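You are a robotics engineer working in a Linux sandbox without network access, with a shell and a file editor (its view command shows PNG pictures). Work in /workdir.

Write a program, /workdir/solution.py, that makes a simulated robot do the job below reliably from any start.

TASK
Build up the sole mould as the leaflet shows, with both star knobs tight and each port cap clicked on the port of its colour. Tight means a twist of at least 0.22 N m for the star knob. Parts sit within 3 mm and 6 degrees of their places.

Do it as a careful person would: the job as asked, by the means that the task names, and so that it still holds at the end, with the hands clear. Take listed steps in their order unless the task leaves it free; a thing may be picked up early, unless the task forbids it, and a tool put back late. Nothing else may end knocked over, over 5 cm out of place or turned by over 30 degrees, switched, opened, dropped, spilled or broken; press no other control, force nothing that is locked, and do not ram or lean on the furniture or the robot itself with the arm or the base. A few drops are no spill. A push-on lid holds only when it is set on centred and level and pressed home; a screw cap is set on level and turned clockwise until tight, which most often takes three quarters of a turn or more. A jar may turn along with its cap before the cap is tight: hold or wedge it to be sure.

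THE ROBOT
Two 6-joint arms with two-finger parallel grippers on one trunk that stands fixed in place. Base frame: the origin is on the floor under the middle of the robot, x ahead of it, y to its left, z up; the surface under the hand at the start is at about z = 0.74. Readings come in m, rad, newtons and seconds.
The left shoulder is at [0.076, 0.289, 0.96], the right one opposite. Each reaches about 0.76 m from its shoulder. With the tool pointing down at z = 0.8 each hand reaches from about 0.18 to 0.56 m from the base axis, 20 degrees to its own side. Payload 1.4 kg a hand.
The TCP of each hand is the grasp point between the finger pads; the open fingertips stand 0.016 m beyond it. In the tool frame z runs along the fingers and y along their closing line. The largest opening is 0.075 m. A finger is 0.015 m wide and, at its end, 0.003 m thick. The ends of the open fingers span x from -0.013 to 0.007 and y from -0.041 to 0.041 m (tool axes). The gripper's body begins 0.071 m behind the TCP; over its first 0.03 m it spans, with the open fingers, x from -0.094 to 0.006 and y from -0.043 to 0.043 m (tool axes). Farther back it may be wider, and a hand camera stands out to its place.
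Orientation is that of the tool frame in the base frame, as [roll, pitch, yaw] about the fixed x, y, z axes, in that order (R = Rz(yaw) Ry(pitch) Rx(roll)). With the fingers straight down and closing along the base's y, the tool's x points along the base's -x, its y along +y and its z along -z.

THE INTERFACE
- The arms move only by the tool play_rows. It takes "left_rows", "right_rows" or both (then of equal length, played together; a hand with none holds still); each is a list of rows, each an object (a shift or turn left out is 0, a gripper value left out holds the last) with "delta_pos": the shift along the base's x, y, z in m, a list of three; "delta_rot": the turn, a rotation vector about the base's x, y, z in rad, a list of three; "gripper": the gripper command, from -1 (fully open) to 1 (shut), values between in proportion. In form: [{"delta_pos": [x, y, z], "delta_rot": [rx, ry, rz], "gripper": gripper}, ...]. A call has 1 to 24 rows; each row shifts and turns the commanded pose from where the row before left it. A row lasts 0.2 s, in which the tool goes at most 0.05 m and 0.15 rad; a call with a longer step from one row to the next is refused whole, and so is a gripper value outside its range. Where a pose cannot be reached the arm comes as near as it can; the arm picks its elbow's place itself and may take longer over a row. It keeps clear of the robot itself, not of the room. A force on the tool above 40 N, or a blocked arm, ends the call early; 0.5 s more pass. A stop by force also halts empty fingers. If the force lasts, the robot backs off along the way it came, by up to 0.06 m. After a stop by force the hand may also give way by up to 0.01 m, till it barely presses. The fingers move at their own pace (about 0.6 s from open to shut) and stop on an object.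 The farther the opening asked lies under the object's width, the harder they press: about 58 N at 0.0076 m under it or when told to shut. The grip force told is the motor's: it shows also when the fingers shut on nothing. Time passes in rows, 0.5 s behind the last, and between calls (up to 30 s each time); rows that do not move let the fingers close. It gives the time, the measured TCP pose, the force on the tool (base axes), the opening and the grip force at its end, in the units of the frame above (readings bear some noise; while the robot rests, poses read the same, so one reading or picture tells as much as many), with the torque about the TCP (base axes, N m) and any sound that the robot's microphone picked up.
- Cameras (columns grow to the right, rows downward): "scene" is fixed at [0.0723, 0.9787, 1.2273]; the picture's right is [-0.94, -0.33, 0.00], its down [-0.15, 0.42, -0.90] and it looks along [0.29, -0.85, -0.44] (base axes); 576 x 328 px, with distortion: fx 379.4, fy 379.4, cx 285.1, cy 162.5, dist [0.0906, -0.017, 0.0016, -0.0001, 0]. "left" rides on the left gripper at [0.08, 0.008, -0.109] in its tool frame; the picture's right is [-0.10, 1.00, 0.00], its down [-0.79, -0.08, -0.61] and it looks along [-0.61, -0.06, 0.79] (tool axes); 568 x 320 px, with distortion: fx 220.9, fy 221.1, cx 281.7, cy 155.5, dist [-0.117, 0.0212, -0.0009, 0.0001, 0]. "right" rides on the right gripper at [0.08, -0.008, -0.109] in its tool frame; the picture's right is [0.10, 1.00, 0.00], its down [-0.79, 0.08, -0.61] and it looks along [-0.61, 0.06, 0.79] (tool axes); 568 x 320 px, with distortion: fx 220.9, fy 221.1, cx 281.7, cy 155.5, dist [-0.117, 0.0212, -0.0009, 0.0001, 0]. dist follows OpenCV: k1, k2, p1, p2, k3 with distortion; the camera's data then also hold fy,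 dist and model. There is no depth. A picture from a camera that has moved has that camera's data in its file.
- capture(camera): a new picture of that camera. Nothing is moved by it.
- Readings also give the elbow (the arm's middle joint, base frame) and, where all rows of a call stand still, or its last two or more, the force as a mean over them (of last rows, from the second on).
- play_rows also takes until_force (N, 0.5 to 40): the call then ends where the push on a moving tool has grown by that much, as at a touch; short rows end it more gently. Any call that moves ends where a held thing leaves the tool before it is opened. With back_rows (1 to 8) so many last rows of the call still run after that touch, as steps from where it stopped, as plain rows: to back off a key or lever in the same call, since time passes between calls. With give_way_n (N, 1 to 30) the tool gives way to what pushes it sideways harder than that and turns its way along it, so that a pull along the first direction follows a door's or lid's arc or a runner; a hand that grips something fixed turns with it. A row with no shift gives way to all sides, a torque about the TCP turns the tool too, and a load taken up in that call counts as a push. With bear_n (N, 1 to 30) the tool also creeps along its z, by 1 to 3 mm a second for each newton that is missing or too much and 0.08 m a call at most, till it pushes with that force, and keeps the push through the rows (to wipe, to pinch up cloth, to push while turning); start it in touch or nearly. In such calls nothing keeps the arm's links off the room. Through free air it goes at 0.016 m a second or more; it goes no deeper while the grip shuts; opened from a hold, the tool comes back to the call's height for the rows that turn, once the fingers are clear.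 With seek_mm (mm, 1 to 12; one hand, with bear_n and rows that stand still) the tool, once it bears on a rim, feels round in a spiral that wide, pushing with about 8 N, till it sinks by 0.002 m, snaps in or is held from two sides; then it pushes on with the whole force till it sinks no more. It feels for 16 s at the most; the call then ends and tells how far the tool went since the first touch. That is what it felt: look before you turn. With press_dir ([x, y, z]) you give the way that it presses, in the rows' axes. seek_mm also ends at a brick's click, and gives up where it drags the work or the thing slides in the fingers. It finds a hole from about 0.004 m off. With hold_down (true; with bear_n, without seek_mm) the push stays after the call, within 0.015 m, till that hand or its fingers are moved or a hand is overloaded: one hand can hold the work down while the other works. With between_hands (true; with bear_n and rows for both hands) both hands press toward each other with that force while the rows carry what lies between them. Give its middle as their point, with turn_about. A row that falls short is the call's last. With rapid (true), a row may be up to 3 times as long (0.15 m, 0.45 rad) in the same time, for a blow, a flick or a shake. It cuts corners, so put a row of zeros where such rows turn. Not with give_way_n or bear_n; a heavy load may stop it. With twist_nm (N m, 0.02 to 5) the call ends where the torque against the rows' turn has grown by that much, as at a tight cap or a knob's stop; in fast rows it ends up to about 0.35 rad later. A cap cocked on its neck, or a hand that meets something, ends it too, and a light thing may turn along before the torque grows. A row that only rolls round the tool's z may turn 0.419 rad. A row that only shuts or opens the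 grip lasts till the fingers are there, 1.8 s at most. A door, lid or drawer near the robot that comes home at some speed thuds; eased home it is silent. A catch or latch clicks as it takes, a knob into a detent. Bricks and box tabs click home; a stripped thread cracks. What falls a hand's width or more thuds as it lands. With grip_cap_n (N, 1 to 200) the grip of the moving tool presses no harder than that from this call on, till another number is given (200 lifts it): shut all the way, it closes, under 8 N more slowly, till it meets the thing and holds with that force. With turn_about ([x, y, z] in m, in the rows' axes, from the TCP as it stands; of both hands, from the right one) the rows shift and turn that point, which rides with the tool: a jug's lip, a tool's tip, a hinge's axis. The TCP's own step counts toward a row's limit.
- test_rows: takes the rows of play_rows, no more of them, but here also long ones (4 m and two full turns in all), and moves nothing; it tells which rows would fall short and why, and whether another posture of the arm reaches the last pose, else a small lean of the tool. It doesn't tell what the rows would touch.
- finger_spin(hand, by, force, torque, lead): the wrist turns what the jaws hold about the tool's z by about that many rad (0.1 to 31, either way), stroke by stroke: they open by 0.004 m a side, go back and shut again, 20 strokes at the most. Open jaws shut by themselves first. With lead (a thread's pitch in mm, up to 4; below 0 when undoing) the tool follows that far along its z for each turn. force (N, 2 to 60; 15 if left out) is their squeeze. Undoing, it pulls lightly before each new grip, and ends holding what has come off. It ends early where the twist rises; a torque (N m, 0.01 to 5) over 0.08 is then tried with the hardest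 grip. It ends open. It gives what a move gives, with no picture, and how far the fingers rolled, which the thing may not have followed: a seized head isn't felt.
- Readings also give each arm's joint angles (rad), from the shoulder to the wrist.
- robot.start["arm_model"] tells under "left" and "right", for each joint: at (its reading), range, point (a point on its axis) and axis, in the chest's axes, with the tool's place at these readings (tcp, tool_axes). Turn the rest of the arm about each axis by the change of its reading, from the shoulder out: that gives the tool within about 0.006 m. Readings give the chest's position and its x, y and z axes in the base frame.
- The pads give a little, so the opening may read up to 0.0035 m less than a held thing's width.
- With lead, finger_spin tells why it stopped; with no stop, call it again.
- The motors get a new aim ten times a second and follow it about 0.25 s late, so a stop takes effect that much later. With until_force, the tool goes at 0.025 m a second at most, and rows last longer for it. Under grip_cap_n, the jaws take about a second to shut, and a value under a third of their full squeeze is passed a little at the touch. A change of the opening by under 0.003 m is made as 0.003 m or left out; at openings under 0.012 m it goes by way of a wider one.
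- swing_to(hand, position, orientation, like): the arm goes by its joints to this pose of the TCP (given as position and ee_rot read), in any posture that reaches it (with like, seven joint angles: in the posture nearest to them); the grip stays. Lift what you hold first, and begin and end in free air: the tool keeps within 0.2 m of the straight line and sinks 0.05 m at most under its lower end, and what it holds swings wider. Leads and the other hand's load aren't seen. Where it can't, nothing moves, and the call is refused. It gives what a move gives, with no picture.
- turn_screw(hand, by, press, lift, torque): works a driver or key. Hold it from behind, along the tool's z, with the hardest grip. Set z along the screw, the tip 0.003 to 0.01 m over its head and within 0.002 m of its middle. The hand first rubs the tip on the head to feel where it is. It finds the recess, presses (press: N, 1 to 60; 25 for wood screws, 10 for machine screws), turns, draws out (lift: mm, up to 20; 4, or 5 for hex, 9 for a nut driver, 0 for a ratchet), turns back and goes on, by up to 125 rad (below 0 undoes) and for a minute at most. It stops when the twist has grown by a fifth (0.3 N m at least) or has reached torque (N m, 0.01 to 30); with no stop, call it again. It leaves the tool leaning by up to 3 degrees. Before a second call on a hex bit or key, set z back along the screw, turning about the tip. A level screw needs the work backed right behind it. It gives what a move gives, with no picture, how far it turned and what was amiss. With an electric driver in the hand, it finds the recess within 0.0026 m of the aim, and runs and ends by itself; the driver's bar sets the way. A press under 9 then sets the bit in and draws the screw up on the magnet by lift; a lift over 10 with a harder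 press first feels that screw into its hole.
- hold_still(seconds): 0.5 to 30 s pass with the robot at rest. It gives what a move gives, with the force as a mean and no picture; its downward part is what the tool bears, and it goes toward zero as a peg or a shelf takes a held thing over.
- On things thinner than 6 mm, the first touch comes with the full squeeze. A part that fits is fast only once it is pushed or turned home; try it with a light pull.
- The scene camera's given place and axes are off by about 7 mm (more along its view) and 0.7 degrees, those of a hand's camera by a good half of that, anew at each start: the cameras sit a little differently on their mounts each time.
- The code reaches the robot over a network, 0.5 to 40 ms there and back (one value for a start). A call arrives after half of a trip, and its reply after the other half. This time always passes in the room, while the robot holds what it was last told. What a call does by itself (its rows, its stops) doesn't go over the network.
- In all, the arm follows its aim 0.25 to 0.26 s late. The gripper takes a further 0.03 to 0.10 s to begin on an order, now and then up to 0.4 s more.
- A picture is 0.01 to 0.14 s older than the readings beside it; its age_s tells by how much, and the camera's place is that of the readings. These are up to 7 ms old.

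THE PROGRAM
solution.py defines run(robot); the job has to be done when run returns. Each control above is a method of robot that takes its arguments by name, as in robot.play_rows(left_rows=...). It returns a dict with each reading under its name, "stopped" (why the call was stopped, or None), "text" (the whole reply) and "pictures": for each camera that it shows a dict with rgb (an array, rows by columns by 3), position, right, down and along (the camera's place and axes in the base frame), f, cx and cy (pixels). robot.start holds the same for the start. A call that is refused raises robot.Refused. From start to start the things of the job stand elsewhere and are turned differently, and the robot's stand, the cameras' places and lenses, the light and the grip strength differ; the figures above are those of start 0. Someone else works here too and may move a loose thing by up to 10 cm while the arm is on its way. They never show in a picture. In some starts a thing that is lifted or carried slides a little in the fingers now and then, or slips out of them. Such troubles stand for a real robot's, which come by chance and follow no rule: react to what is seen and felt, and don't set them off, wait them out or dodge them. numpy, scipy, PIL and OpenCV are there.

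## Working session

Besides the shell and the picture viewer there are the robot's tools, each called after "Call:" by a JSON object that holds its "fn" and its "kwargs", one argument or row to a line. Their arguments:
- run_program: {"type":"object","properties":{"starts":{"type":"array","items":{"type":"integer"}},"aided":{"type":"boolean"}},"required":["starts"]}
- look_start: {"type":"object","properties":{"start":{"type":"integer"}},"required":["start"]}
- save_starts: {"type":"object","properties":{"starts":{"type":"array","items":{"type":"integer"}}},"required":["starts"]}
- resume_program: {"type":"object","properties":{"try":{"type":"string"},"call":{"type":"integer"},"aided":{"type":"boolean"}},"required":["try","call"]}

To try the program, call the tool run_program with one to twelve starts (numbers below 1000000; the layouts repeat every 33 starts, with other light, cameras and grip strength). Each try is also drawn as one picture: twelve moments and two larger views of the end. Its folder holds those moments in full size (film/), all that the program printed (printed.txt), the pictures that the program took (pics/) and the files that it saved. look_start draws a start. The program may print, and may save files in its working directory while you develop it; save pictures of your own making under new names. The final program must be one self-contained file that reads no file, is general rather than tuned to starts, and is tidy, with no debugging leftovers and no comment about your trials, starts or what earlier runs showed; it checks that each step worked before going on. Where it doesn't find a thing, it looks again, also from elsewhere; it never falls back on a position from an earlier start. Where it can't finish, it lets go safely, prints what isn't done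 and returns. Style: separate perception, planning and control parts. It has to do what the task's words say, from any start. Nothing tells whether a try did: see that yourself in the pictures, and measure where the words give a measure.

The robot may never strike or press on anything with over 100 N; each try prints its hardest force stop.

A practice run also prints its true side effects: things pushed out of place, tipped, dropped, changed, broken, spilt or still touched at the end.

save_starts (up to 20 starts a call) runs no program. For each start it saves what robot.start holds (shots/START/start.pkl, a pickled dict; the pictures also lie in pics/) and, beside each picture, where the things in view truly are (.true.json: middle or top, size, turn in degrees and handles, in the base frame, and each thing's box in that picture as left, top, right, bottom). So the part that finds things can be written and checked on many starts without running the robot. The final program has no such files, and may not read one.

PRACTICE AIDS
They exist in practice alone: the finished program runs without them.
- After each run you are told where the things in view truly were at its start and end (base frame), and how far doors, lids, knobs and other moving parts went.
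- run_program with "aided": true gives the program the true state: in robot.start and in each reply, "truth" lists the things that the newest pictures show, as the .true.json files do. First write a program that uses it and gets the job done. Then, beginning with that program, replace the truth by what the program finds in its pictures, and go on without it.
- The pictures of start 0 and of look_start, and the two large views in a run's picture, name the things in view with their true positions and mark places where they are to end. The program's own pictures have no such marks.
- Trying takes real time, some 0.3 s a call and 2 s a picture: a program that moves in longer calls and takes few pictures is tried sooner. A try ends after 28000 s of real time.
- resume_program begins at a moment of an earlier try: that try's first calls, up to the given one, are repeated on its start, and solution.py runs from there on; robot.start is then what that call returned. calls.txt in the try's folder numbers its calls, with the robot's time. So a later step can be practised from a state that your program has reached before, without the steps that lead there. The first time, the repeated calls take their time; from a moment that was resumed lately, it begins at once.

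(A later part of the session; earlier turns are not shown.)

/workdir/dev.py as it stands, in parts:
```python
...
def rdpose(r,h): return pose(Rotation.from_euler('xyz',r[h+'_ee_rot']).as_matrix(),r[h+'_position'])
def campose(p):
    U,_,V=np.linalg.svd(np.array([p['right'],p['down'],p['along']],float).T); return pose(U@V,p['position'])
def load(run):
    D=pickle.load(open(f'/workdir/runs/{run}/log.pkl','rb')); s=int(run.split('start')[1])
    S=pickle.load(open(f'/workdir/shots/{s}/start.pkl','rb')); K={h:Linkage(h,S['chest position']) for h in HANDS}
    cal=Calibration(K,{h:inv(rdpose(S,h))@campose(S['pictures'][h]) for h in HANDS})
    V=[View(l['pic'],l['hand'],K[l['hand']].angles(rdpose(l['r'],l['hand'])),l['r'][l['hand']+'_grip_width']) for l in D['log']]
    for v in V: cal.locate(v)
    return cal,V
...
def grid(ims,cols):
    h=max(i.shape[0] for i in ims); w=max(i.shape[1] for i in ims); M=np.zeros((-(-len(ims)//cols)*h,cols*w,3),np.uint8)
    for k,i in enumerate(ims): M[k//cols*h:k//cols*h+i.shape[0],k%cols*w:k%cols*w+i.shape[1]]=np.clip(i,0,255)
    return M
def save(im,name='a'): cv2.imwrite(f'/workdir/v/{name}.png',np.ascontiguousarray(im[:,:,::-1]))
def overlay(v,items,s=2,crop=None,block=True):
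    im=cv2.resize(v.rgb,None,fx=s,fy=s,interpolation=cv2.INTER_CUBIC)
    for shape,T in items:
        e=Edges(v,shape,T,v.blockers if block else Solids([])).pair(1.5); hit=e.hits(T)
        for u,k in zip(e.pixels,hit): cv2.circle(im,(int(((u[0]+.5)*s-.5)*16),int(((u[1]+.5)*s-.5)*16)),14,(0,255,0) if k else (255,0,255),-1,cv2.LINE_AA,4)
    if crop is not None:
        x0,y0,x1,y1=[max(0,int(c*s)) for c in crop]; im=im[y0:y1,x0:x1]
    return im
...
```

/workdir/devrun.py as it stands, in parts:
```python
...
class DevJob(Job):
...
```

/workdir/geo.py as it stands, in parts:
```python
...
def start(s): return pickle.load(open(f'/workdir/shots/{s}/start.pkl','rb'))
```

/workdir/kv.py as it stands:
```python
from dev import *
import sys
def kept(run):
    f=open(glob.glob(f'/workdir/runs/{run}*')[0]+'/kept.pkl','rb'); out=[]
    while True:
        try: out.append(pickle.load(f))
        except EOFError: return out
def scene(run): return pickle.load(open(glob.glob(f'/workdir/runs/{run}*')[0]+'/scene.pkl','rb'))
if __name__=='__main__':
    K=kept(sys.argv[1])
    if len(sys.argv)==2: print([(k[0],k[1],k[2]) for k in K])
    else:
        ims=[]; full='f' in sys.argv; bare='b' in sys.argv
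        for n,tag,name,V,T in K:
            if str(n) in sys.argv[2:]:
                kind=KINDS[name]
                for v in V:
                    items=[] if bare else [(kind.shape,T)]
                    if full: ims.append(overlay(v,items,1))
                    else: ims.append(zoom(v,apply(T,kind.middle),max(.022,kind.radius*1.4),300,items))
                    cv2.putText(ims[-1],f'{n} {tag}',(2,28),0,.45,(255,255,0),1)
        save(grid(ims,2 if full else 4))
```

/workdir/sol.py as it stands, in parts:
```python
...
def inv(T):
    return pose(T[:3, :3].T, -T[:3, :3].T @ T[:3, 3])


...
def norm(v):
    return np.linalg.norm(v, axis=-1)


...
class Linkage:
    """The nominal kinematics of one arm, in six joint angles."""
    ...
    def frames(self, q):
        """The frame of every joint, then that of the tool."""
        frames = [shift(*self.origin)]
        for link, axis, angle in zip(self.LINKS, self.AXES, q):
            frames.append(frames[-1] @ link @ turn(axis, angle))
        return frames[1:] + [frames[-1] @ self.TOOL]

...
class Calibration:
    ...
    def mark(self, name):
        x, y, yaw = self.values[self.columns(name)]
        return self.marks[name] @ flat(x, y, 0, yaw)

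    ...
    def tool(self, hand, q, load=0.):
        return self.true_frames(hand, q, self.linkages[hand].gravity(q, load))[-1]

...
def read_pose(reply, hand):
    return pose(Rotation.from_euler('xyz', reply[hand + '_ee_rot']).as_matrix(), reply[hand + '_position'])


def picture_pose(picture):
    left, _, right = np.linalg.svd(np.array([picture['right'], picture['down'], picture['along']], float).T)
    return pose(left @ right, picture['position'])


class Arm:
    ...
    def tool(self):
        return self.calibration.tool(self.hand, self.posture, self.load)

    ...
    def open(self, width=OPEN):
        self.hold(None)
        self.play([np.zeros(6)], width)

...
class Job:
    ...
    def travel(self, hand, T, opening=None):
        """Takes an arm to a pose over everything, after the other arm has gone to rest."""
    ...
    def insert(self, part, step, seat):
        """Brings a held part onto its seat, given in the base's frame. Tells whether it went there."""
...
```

View /workdir/v/a.png

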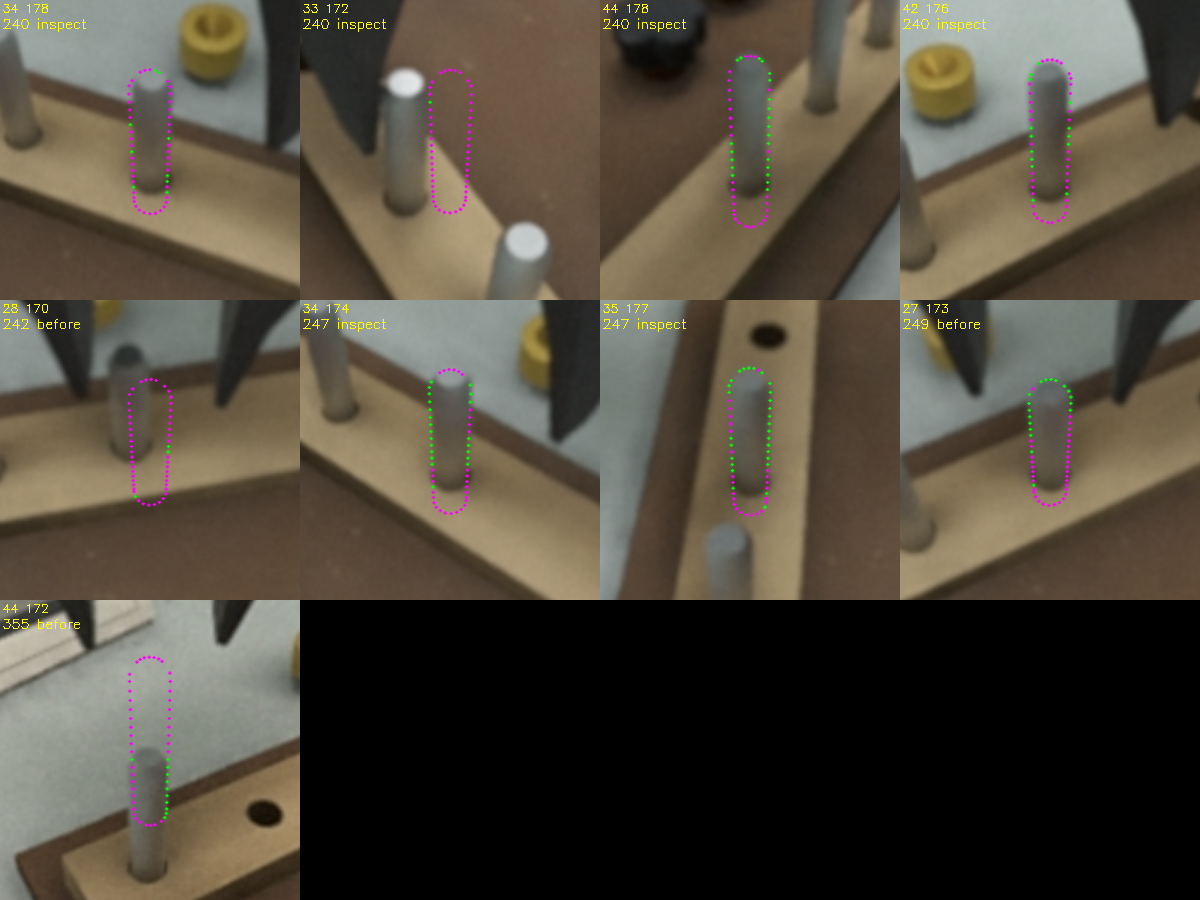

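```bash
cd /workdir && export OMP_NUM_THREADS=1 && ls runs/026_start14/pics | head -5; grep -n "^24[0-2]\|^35[45]" runs/026_start14/calls.txt | cut -c1-250; grep "^241 \|^354 " runs/026_start14/texts.txt | cut -c1-400; f=$(ls runs/026_start14/pics/*.json | head -1); cat $f | head -c 900
```

```text
000_left.json
000_left.png
000_right.json
000_right.png
000_scene.json
240:240 318.7 s capture
241:241 323.4 s play_rows
242:242 323.4 s capture
354:354 467.7 s play_rows
355:355 467.7 s capture
241 play_rows [('right_rows', 16)] None F[-9.6, -3.1, -1.0] M[0.02, -0.05, 0.0] w0.0282 | 
354 play_rows [('left_rows', 22)] None F[8.6, -5.5, 0.3] M[-0.02, 0.11, 0.01] w0.0282 | 
{"position": [0.2153, 0.158, 1.0759], "right": [0.0977, 0.9952, 0.0052], "down": [0.7864, -0.0804, 0.6125], "along": [0.61, -0.0557, -0.7905], "f": 220.9, "cx": 281.7, "cy": 155.5, "fy": 221.1, "dist": [-0.117, 0.0212, -0.0009, 0.0001, 0], "model": "radial", "age_s": 0.085}
```

```bash
cd /workdir && export OMP_NUM_THREADS=1 && python - <<'E'
from kv import *
import re
# how far is the camera of each capture from the posture that the view was given?
for s in (14,7):
    run=f'026_start{s}'; S=pickle.load(open(f'shots/{s}/start.pkl','rb')); K={h:Linkage(h,S['chest position']) for h in HANDS}
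    M={h:inv(rdpose(S,h))@campose(S['pictures'][h]) for h in HANDS}
    fs=sorted(glob.glob(f'runs/{run}/pics/*_left.json')+glob.glob(f'runs/{run}/pics/*_right.json')); J=[(f,json.load(open(f))) for f in fs if 'true' not in f]
    P=np.array([j['position'] for f,j in J]); seen=set(); out=[]
    for n,tag,name,V,T in kept(run):
        for v in V:
            key=tuple(v.reading)
            if key in seen: continue
            seen.add(key); c=(K[v.hand].frames(v.reading)[-1]@M[v.hand])[:3,3]; d=norm(P-c); k=d.argmin(); out.append((n,tag,d[k]*1e3,J[k][1]['age_s']))
    D=np.array([o[2] for o in out]); print(s,len(J),len(out),np.percentile(D,[50,75,90,95,99,100]).round(2)); print([(n,t,round(d,1),a) for n,t,d,a in out if d>1][:20])
E
sed -n 1,3p runs/026_start14/calls.txt; grep -c . runs/026_start14/calls.txt
```

```text
14 234 227 [1.  1.4 2.  2.5 2.9 3. ]
[(55, 'survey', np.float64(1.2), 0.07), (55, 'survey', np.float64(1.7), 0.081), (55, 'survey', np.float64(1.6), 0.092), (55, 'survey', np.float64(1.4), 0.075), (55, 'survey', np.float64(1.1), 0.078), (55, 'survey', np.float64(1.0), 0.085), (55, 'survey', np.float64(1.1), 0.067), (59, 'inspect', np.float64(1.3), 0.089), (64, 'inspect', np.float64(1.5), 0.064), (68, 'inspect', np.float64(1.1), 0.086), (82, 'hand', np.float64(2.3), 0.085), (84, 'hand', np.float64(2.4), 0.066), (95, 'seated', np.float64(3.0), 0.085), (101, 'inspect', np.float64(2.0), 0.091), (111, 'hand', np.float64(1.1), 0.092), (143, 'hand', np.float64(1.0), 0.078), (154, 'inspect', np.float64(1.0), 0.068), (154, 'inspect', np.float64(1.5), 0.064), (168, 'near', np.float64(1.3), 0.07), (168, 'near', np.float64(1.6), 0.078)]
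7 205 203 [0.7 1.1 1.8 2.1 2.5 3.1]
[(55, 'survey', np.float64(1.1), 0.04), (55, 'survey', np.float64(1.5), 0.041), (55, 'survey', np.float64(1.1), 0.031), (55, 'survey', np.float64(1.2), 0.031), (55, 'survey', np.float64(1.0), 0.024), (66, 'inspect', np.float64(2.1), 0.028), (68, 'inspect', np.float64(2.3), 0.044), (76, 'near', np.float64(2.5), 0.03), (76, 'near', np.float64(1.3), 0.044), (81, 'inspect', np.float64(1.3), 0.04), (88, 'hand', np.float64(1.0), 0.04), (92, 'hand', np.float64(1.1), 0.045), (110, 'inspect', np.float64(1.3), 0.033), (139, 'inspect', np.float64(1.1), 0.03), (203, 'inspect', np.float64(1.0), 0.038), (206, 'before', np.float64(1.8), 0.019), (214, 'hand', np.float64(1.5), 0.036), (216, 'hand', np.float64(2.3), 0.039), (218, 'hand', np.float64(2.3), 0.021), (231, 'seated', np.float64(2.3), 0.021)]
1 2.1 s play_rows
2 3.1 s play_rows
3 3.1 s capture
1187
```

```bash
cd /workdir && export OMP_NUM_THREADS=1 && python - <<'E'
from kv import *
sc=scene('026_start14'); ims=[]
for n,tag,name,V,T in kept('026_start14'):
    if n in(240,242,355,353):
        for v in V[:2]:
            ims.append(overlay(v,[(LANDMARKS[k],sc.calibration.mark(k)) for k in LANDMARKS]+[(KINDS['pin'].shape,T)],1.4)); cv2.putText(ims[-1],f'{n} {v.hand} {np.degrees(v.reading).round()}',(2,20),0,.6,(255,255,0),2)
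save(grid(ims,2))
E
```

```text
(no output)
```

View /workdir/v/a.png

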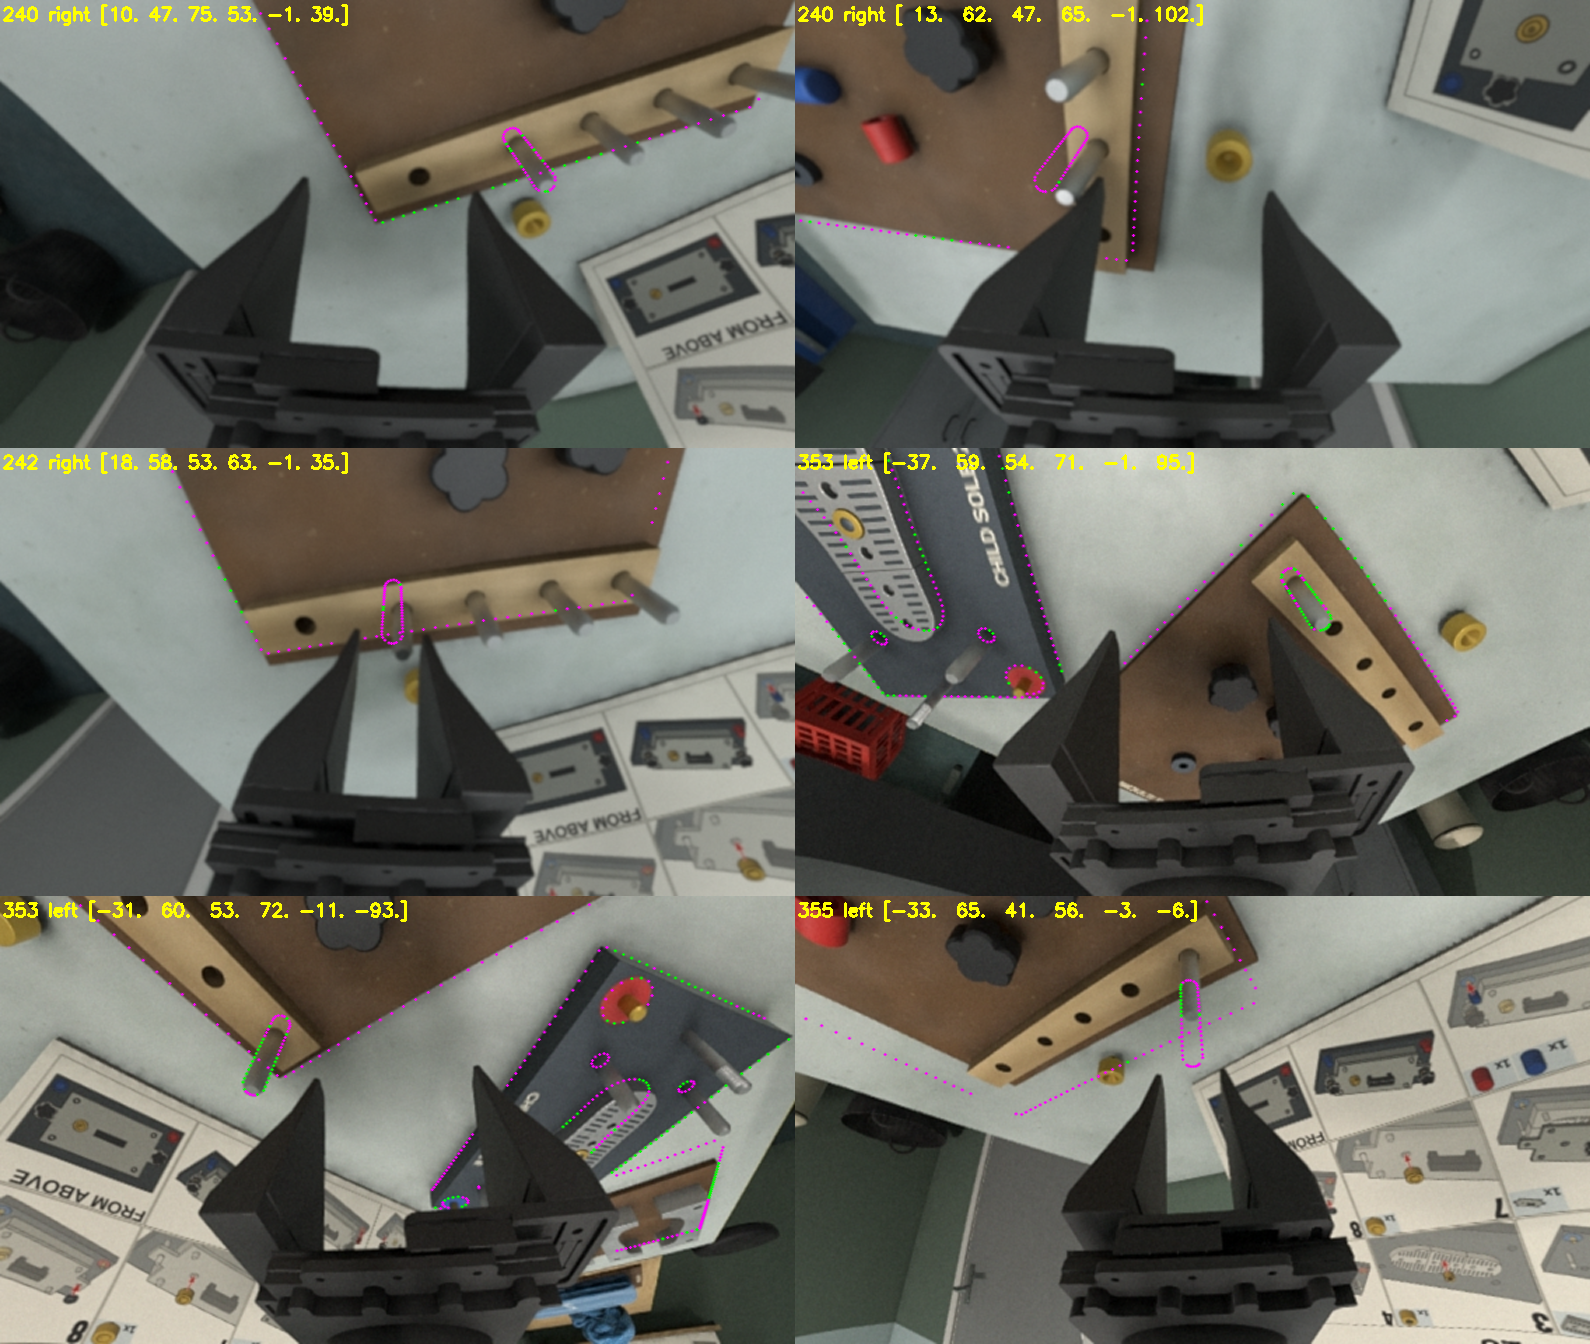

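```bash
cd /workdir && cat > solution.py <<'E'
import sys; sys.path.insert(0,'/workdir')
from devrun import *
def run(robot):
    job=DevJob(robot,('026_start14',348)); f=open('/workdir/runs/026_start14/kept.pkl','rb'); Q={}
    while True:
        k=pickle.load(f)
        if k[0] in (353,355): Q[k[0]]=[v.reading for v in k[3]]
        if k[0]>355: break
    arm=job.arms['left']; job.working='left'
    def go(q,w):
        job.travel('left',job.scene.calibration.tool('left',q),w); r0=arm.reply; out=[]
        for k in range(3):
            r=job.spy.capture(camera='left'); p=r['pictures']['left']
            out.append((r,p)); job.spy.play_rows(left_rows=[{}])
        g=[np.float32(p['rgb'][:150,:,1]) for r,p in out]
        print('t',[round(r['clock']-r0['clock'],3) for r,p in out],'moved',[(1e3*(np.array(r['left_position'])-r0['left_position'])).round(1).tolist() for r,p in out],
          'px',[np.round(cv2.phaseCorrelate(a,g[-1])[0],1).tolist() for a in g[:2]], 'cam',[(1e3*(inv(read_pose(r,'left'))@picture_pose(p))[:3,3]).round(1).tolist() for r,p in out[:1]],out[0][1].get('age_s'))
        arm.reply=job.spy.last
    go(Q[355][0],.028)
    for _ in range(2):
        go(Q[353][0],.075); go(Q[353][1],.075); go(Q[355][0],.028)
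E
```

```text
(no output)
```

Call:
{"fn": "resume_program", "kwargs": {
  "try": "runs/026_start14",
  "call": 353
}}

```text
start 14: the program crashed; ended at 469 s after 7 calls; force stops 0; side effects: none; picture: runs/027_start14/film.png
truly, at the start (base frame, m): mould base middle [0.397, 0.203, 0.775], turned 41.0 degrees; outer side ring middle [0.293, 0.513, 0.76], turned -88.0 degrees; inner side ring middle [0.377, 0.516, 0.76], turned -88.0 degrees; core plate middle [0.483, 0.52, 0.774], turned -88.0 degrees; heel insert middle [0.284, 0.008, 0.754], turned 174.0 degrees; waist insert middle [0.272, -0.094, 0.754], turned 2.0 degrees; toe insert middle [0.357, -0.205, 0.754], turned -4.0 degrees; vent plug middle [0.378, -0.028, 0.755], turned 5.0 degrees; guide pin middle [0.513, -0.005, 0.777], turned -92.0 degrees; guide pin middle [0.511, -0.047, 0.777], turned -92.0 degrees; guide pin middle [0.51, -0.089, 0.777], turned -92.0 degrees; guide pin middle [0.508, -0.131, 0.777], turned -92.0 degrees; sprue bush middle [0.575, -0.13, 0.751], turned -116.0 degrees; clamp collar middle [0.332, -0.073, 0.752], turned -84.0 degrees; clamp collar middle [0.287, -0.175, 0.752], turned 34.0 degrees; star knob middle [0.437, -0.03, 0.76], turned 159.0 degrees
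truly, at the end (base frame, m): mould base middle [0.397, 0.203, 0.775], turned 41.0 degrees; guide pin middle [0.513, -0.004, 0.777], turned -92.0 degrees; guide pin middle [0.486, 0.223, 0.775], turned -22.0 degrees; sprue bush middle [0.575, -0.13, 0.751], turned -116.0 degrees; clamp collar middle [0.332, -0.073, 0.752], turned -84.0 degrees; clamp collar middle [0.287, -0.175, 0.752], turned 34.0 degrees; star knob middle [0.437, -0.03, 0.76], turned 159.0 degrees; star knob middle [0.443, -0.087, 0.76], turned -92.0 degrees; red port cap middle [0.38, -0.14, 0.757], turned -176.0 degrees; blue port cap middle [0.342, -0.113, 0.757], turned 94.0 degrees; mould parts board middle [0.395, -0.1, 0.751], turned -92.0 degrees; mould leaflet middle [0.708, 0.13, 0.873], turned -79.0 degrees
Traceback (most recent call last):
  File "solution.py", line 19, in run
    go(Q[355][0],.028)
    ~~^^^^^^^^^^^^^^^^
  File "solution.py", line 16, in go
    print('t',[round(r['clock']-r0['clock'],3) for r,p in out],'moved',[(1e3*(np.array(r['left_position'])-r0['left_position'])).round(1).tolist() for r,p in out],
                     ~^^^^^^^^^
KeyError: 'clock'
```

```bash
cd /workdir && cat > solution.py <<'E'
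import sys; sys.path.insert(0,'/workdir')
from devrun import *
def run(robot):
    job=DevJob(robot,('026_start14',348)); f=open('/workdir/runs/026_start14/kept.pkl','rb'); Q={}
    while True:
        k=pickle.load(f)
        if k[0] in (353,355): Q[k[0]]=[v.reading for v in k[3]]
        if k[0]>355: break
    arm=job.arms['left']; job.working='left'; said=[]
    def go(q,w):
        job.travel('left',job.scene.calibration.tool('left',q),w); r0=arm.reply; out=[]; later=[]
        for k in range(3):
            r=job.spy.capture(camera='left'); p=r['pictures']['left']
            if not said: said.append(1); print(list(r),list(p),r['text'][:300])
            out.append(p); later.append(job.spy.play_rows(left_rows=[{}]))
        g=[np.float32(p['rgb'][:150,:,1]) for p in out]
        print('moved',[(1e3*(np.array(r['left_position'])-r0['left_position'])).round(1).tolist() for r in later],
          'px',[np.round(cv2.phaseCorrelate(a,g[-1])[0],1).tolist() for a in g[:2]],
          'cam',[(1e3*(inv(read_pose(r,'left'))@picture_pose(p))[:3,3]).round(1).tolist() for r,p in zip([r0]+later,out)],out[0].get('age_s'))
        arm.reply=job.spy.last
    go(Q[355][0],.028)
    for _ in range(2):
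        go(Q[353][0],.075); go(Q[353][1],.075); go(Q[355][0],.028)
E
```

```text
(no output)
```

Call:
{"fn": "resume_program", "kwargs": {
  "try": "runs/026_start14",
  "call": 353
}}

```text
start 14: the program ran to its end; ended at 514 s after 51 calls; force stops 0; side effects: none; picture: runs/028_start14/film.png
truly, at the start (base frame, m): mould base middle [0.397, 0.203, 0.775], turned 41.0 degrees; outer side ring middle [0.293, 0.513, 0.76], turned -88.0 degrees; inner side ring middle [0.377, 0.516, 0.76], turned -88.0 degrees; core plate middle [0.483, 0.52, 0.774], turned -88.0 degrees; heel insert middle [0.284, 0.008, 0.754], turned 174.0 degrees; waist insert middle [0.272, -0.094, 0.754], turned 2.0 degrees; toe insert middle [0.357, -0.205, 0.754], turned -4.0 degrees; vent plug middle [0.378, -0.028, 0.755], turned 5.0 degrees; guide pin middle [0.513, -0.005, 0.777], turned -92.0 degrees; guide pin middle [0.511, -0.047, 0.777], turned -92.0 degrees; guide pin middle [0.51, -0.089, 0.777], turned -92.0 degrees; guide pin middle [0.508, -0.131, 0.777], turned -92.0 degrees; sprue bush middle [0.575, -0.13, 0.751], turned -116.0 degrees; clamp collar middle [0.332, -0.073, 0.752], turned -84.0 degrees; clamp collar middle [0.287, -0.175, 0.752], turned 34.0 degrees; star knob middle [0.437, -0.03, 0.76], turned 159.0 degrees
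truly, at the end (base frame, m): mould base middle [0.397, 0.203, 0.775], turned 41.0 degrees; guide pin middle [0.513, -0.004, 0.777], turned -92.0 degrees; guide pin middle [0.486, 0.223, 0.775], turned -22.0 degrees; sprue bush middle [0.575, -0.13, 0.751], turned -116.0 degrees; clamp collar middle [0.332, -0.073, 0.752], turned -84.0 degrees; clamp collar middle [0.287, -0.175, 0.752], turned 34.0 degrees; star knob middle [0.437, -0.03, 0.76], turned 159.0 degrees; star knob middle [0.443, -0.087, 0.76], turned -92.0 degrees; red port cap middle [0.38, -0.14, 0.757], turned -176.0 degrees; blue port cap middle [0.342, -0.113, 0.757], turned 94.0 degrees; mould parts board middle [0.395, -0.1, 0.751], turned -92.0 degrees; mould leaflet middle [0.708, 0.13, 0.873], turned -79.0 degrees
['stopped', 'text', 'taken', 'pictures'] ['position', 'right', 'down', 'along', 'f', 'cx', 'cy', 'fy', 'dist', 'model', 'age_s', 'rgb'] taken
moved [[5.1, -3.1, 2.4], [5.0, -3.0, 2.3], [5.0, -3.0, 2.2]] px [[0.3, 18.6], [-0.1, 0.1]] cam [[79.5, 6.3, -109.3], [80.7, 6.8, -109.5], [80.6, 6.7, -109.5]] 0.073
moved [[-1.2, -1.0, -0.8], [-1.2, -1.0, -0.8], [-1.3, -1.0, -0.8]] px [[0.1, 0.1], [0.0, -0.0]] cam [[78.5, 7.7, -108.9], [78.4, 7.6, -109.4], [78.4, 7.6, -109.4]] 0.07
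moved [[0.0, -0.1, 0.3], [0.0, -0.1, 0.3], [0.0, -0.1, 0.3]] px [[-0.7, -0.5], [-0.0, -0.0]] cam [[81.3, 8.3, -109.7], [81.7, 8.1, -109.5], [81.7, 8.1, -109.5]] 0.081
moved [[1.9, -0.9, 0.7], [1.9, -0.8, 0.6], [1.8, -0.8, 0.6]] px [[-0.6, 20.3], [-0.0, 0.1]] cam [[80.0, 6.6, -109.3], [80.9, 6.3, -109.4], [80.8, 6.3, -109.5]] 0.092
moved [[-0.2, -0.2, 0.1], [-0.2, -0.2, 0.1], [-0.2, -0.1, 0.0]] px [[0.4, 0.0], [0.1, 0.0]] cam [[78.5, 7.8, -109.4], [78.4, 7.9, -109.4], [78.4, 7.9, -109.4]] 0.08
moved [[0.0, -0.1, 0.1], [0.0, 0.0, 0.1], [0.1, 0.0, 0.1]] px [[-0.0, -0.1], [-0.0, -0.0]] cam [[81.1, 8.6, -109.4], [81.4, 8.4, -109.1], [81.5, 8.4, -109.1]] 0.081
moved [[6.3, -4.1, 1.5], [6.3, -4.1, 1.4], [6.2, -4.0, 1.3]] px [[0.7, 24.8], [-0.1, 0.1]] cam [[80.6, 6.5, -109.5], [80.8, 6.2, -109.4], [80.8, 6.3, -109.5]] 0.078
```

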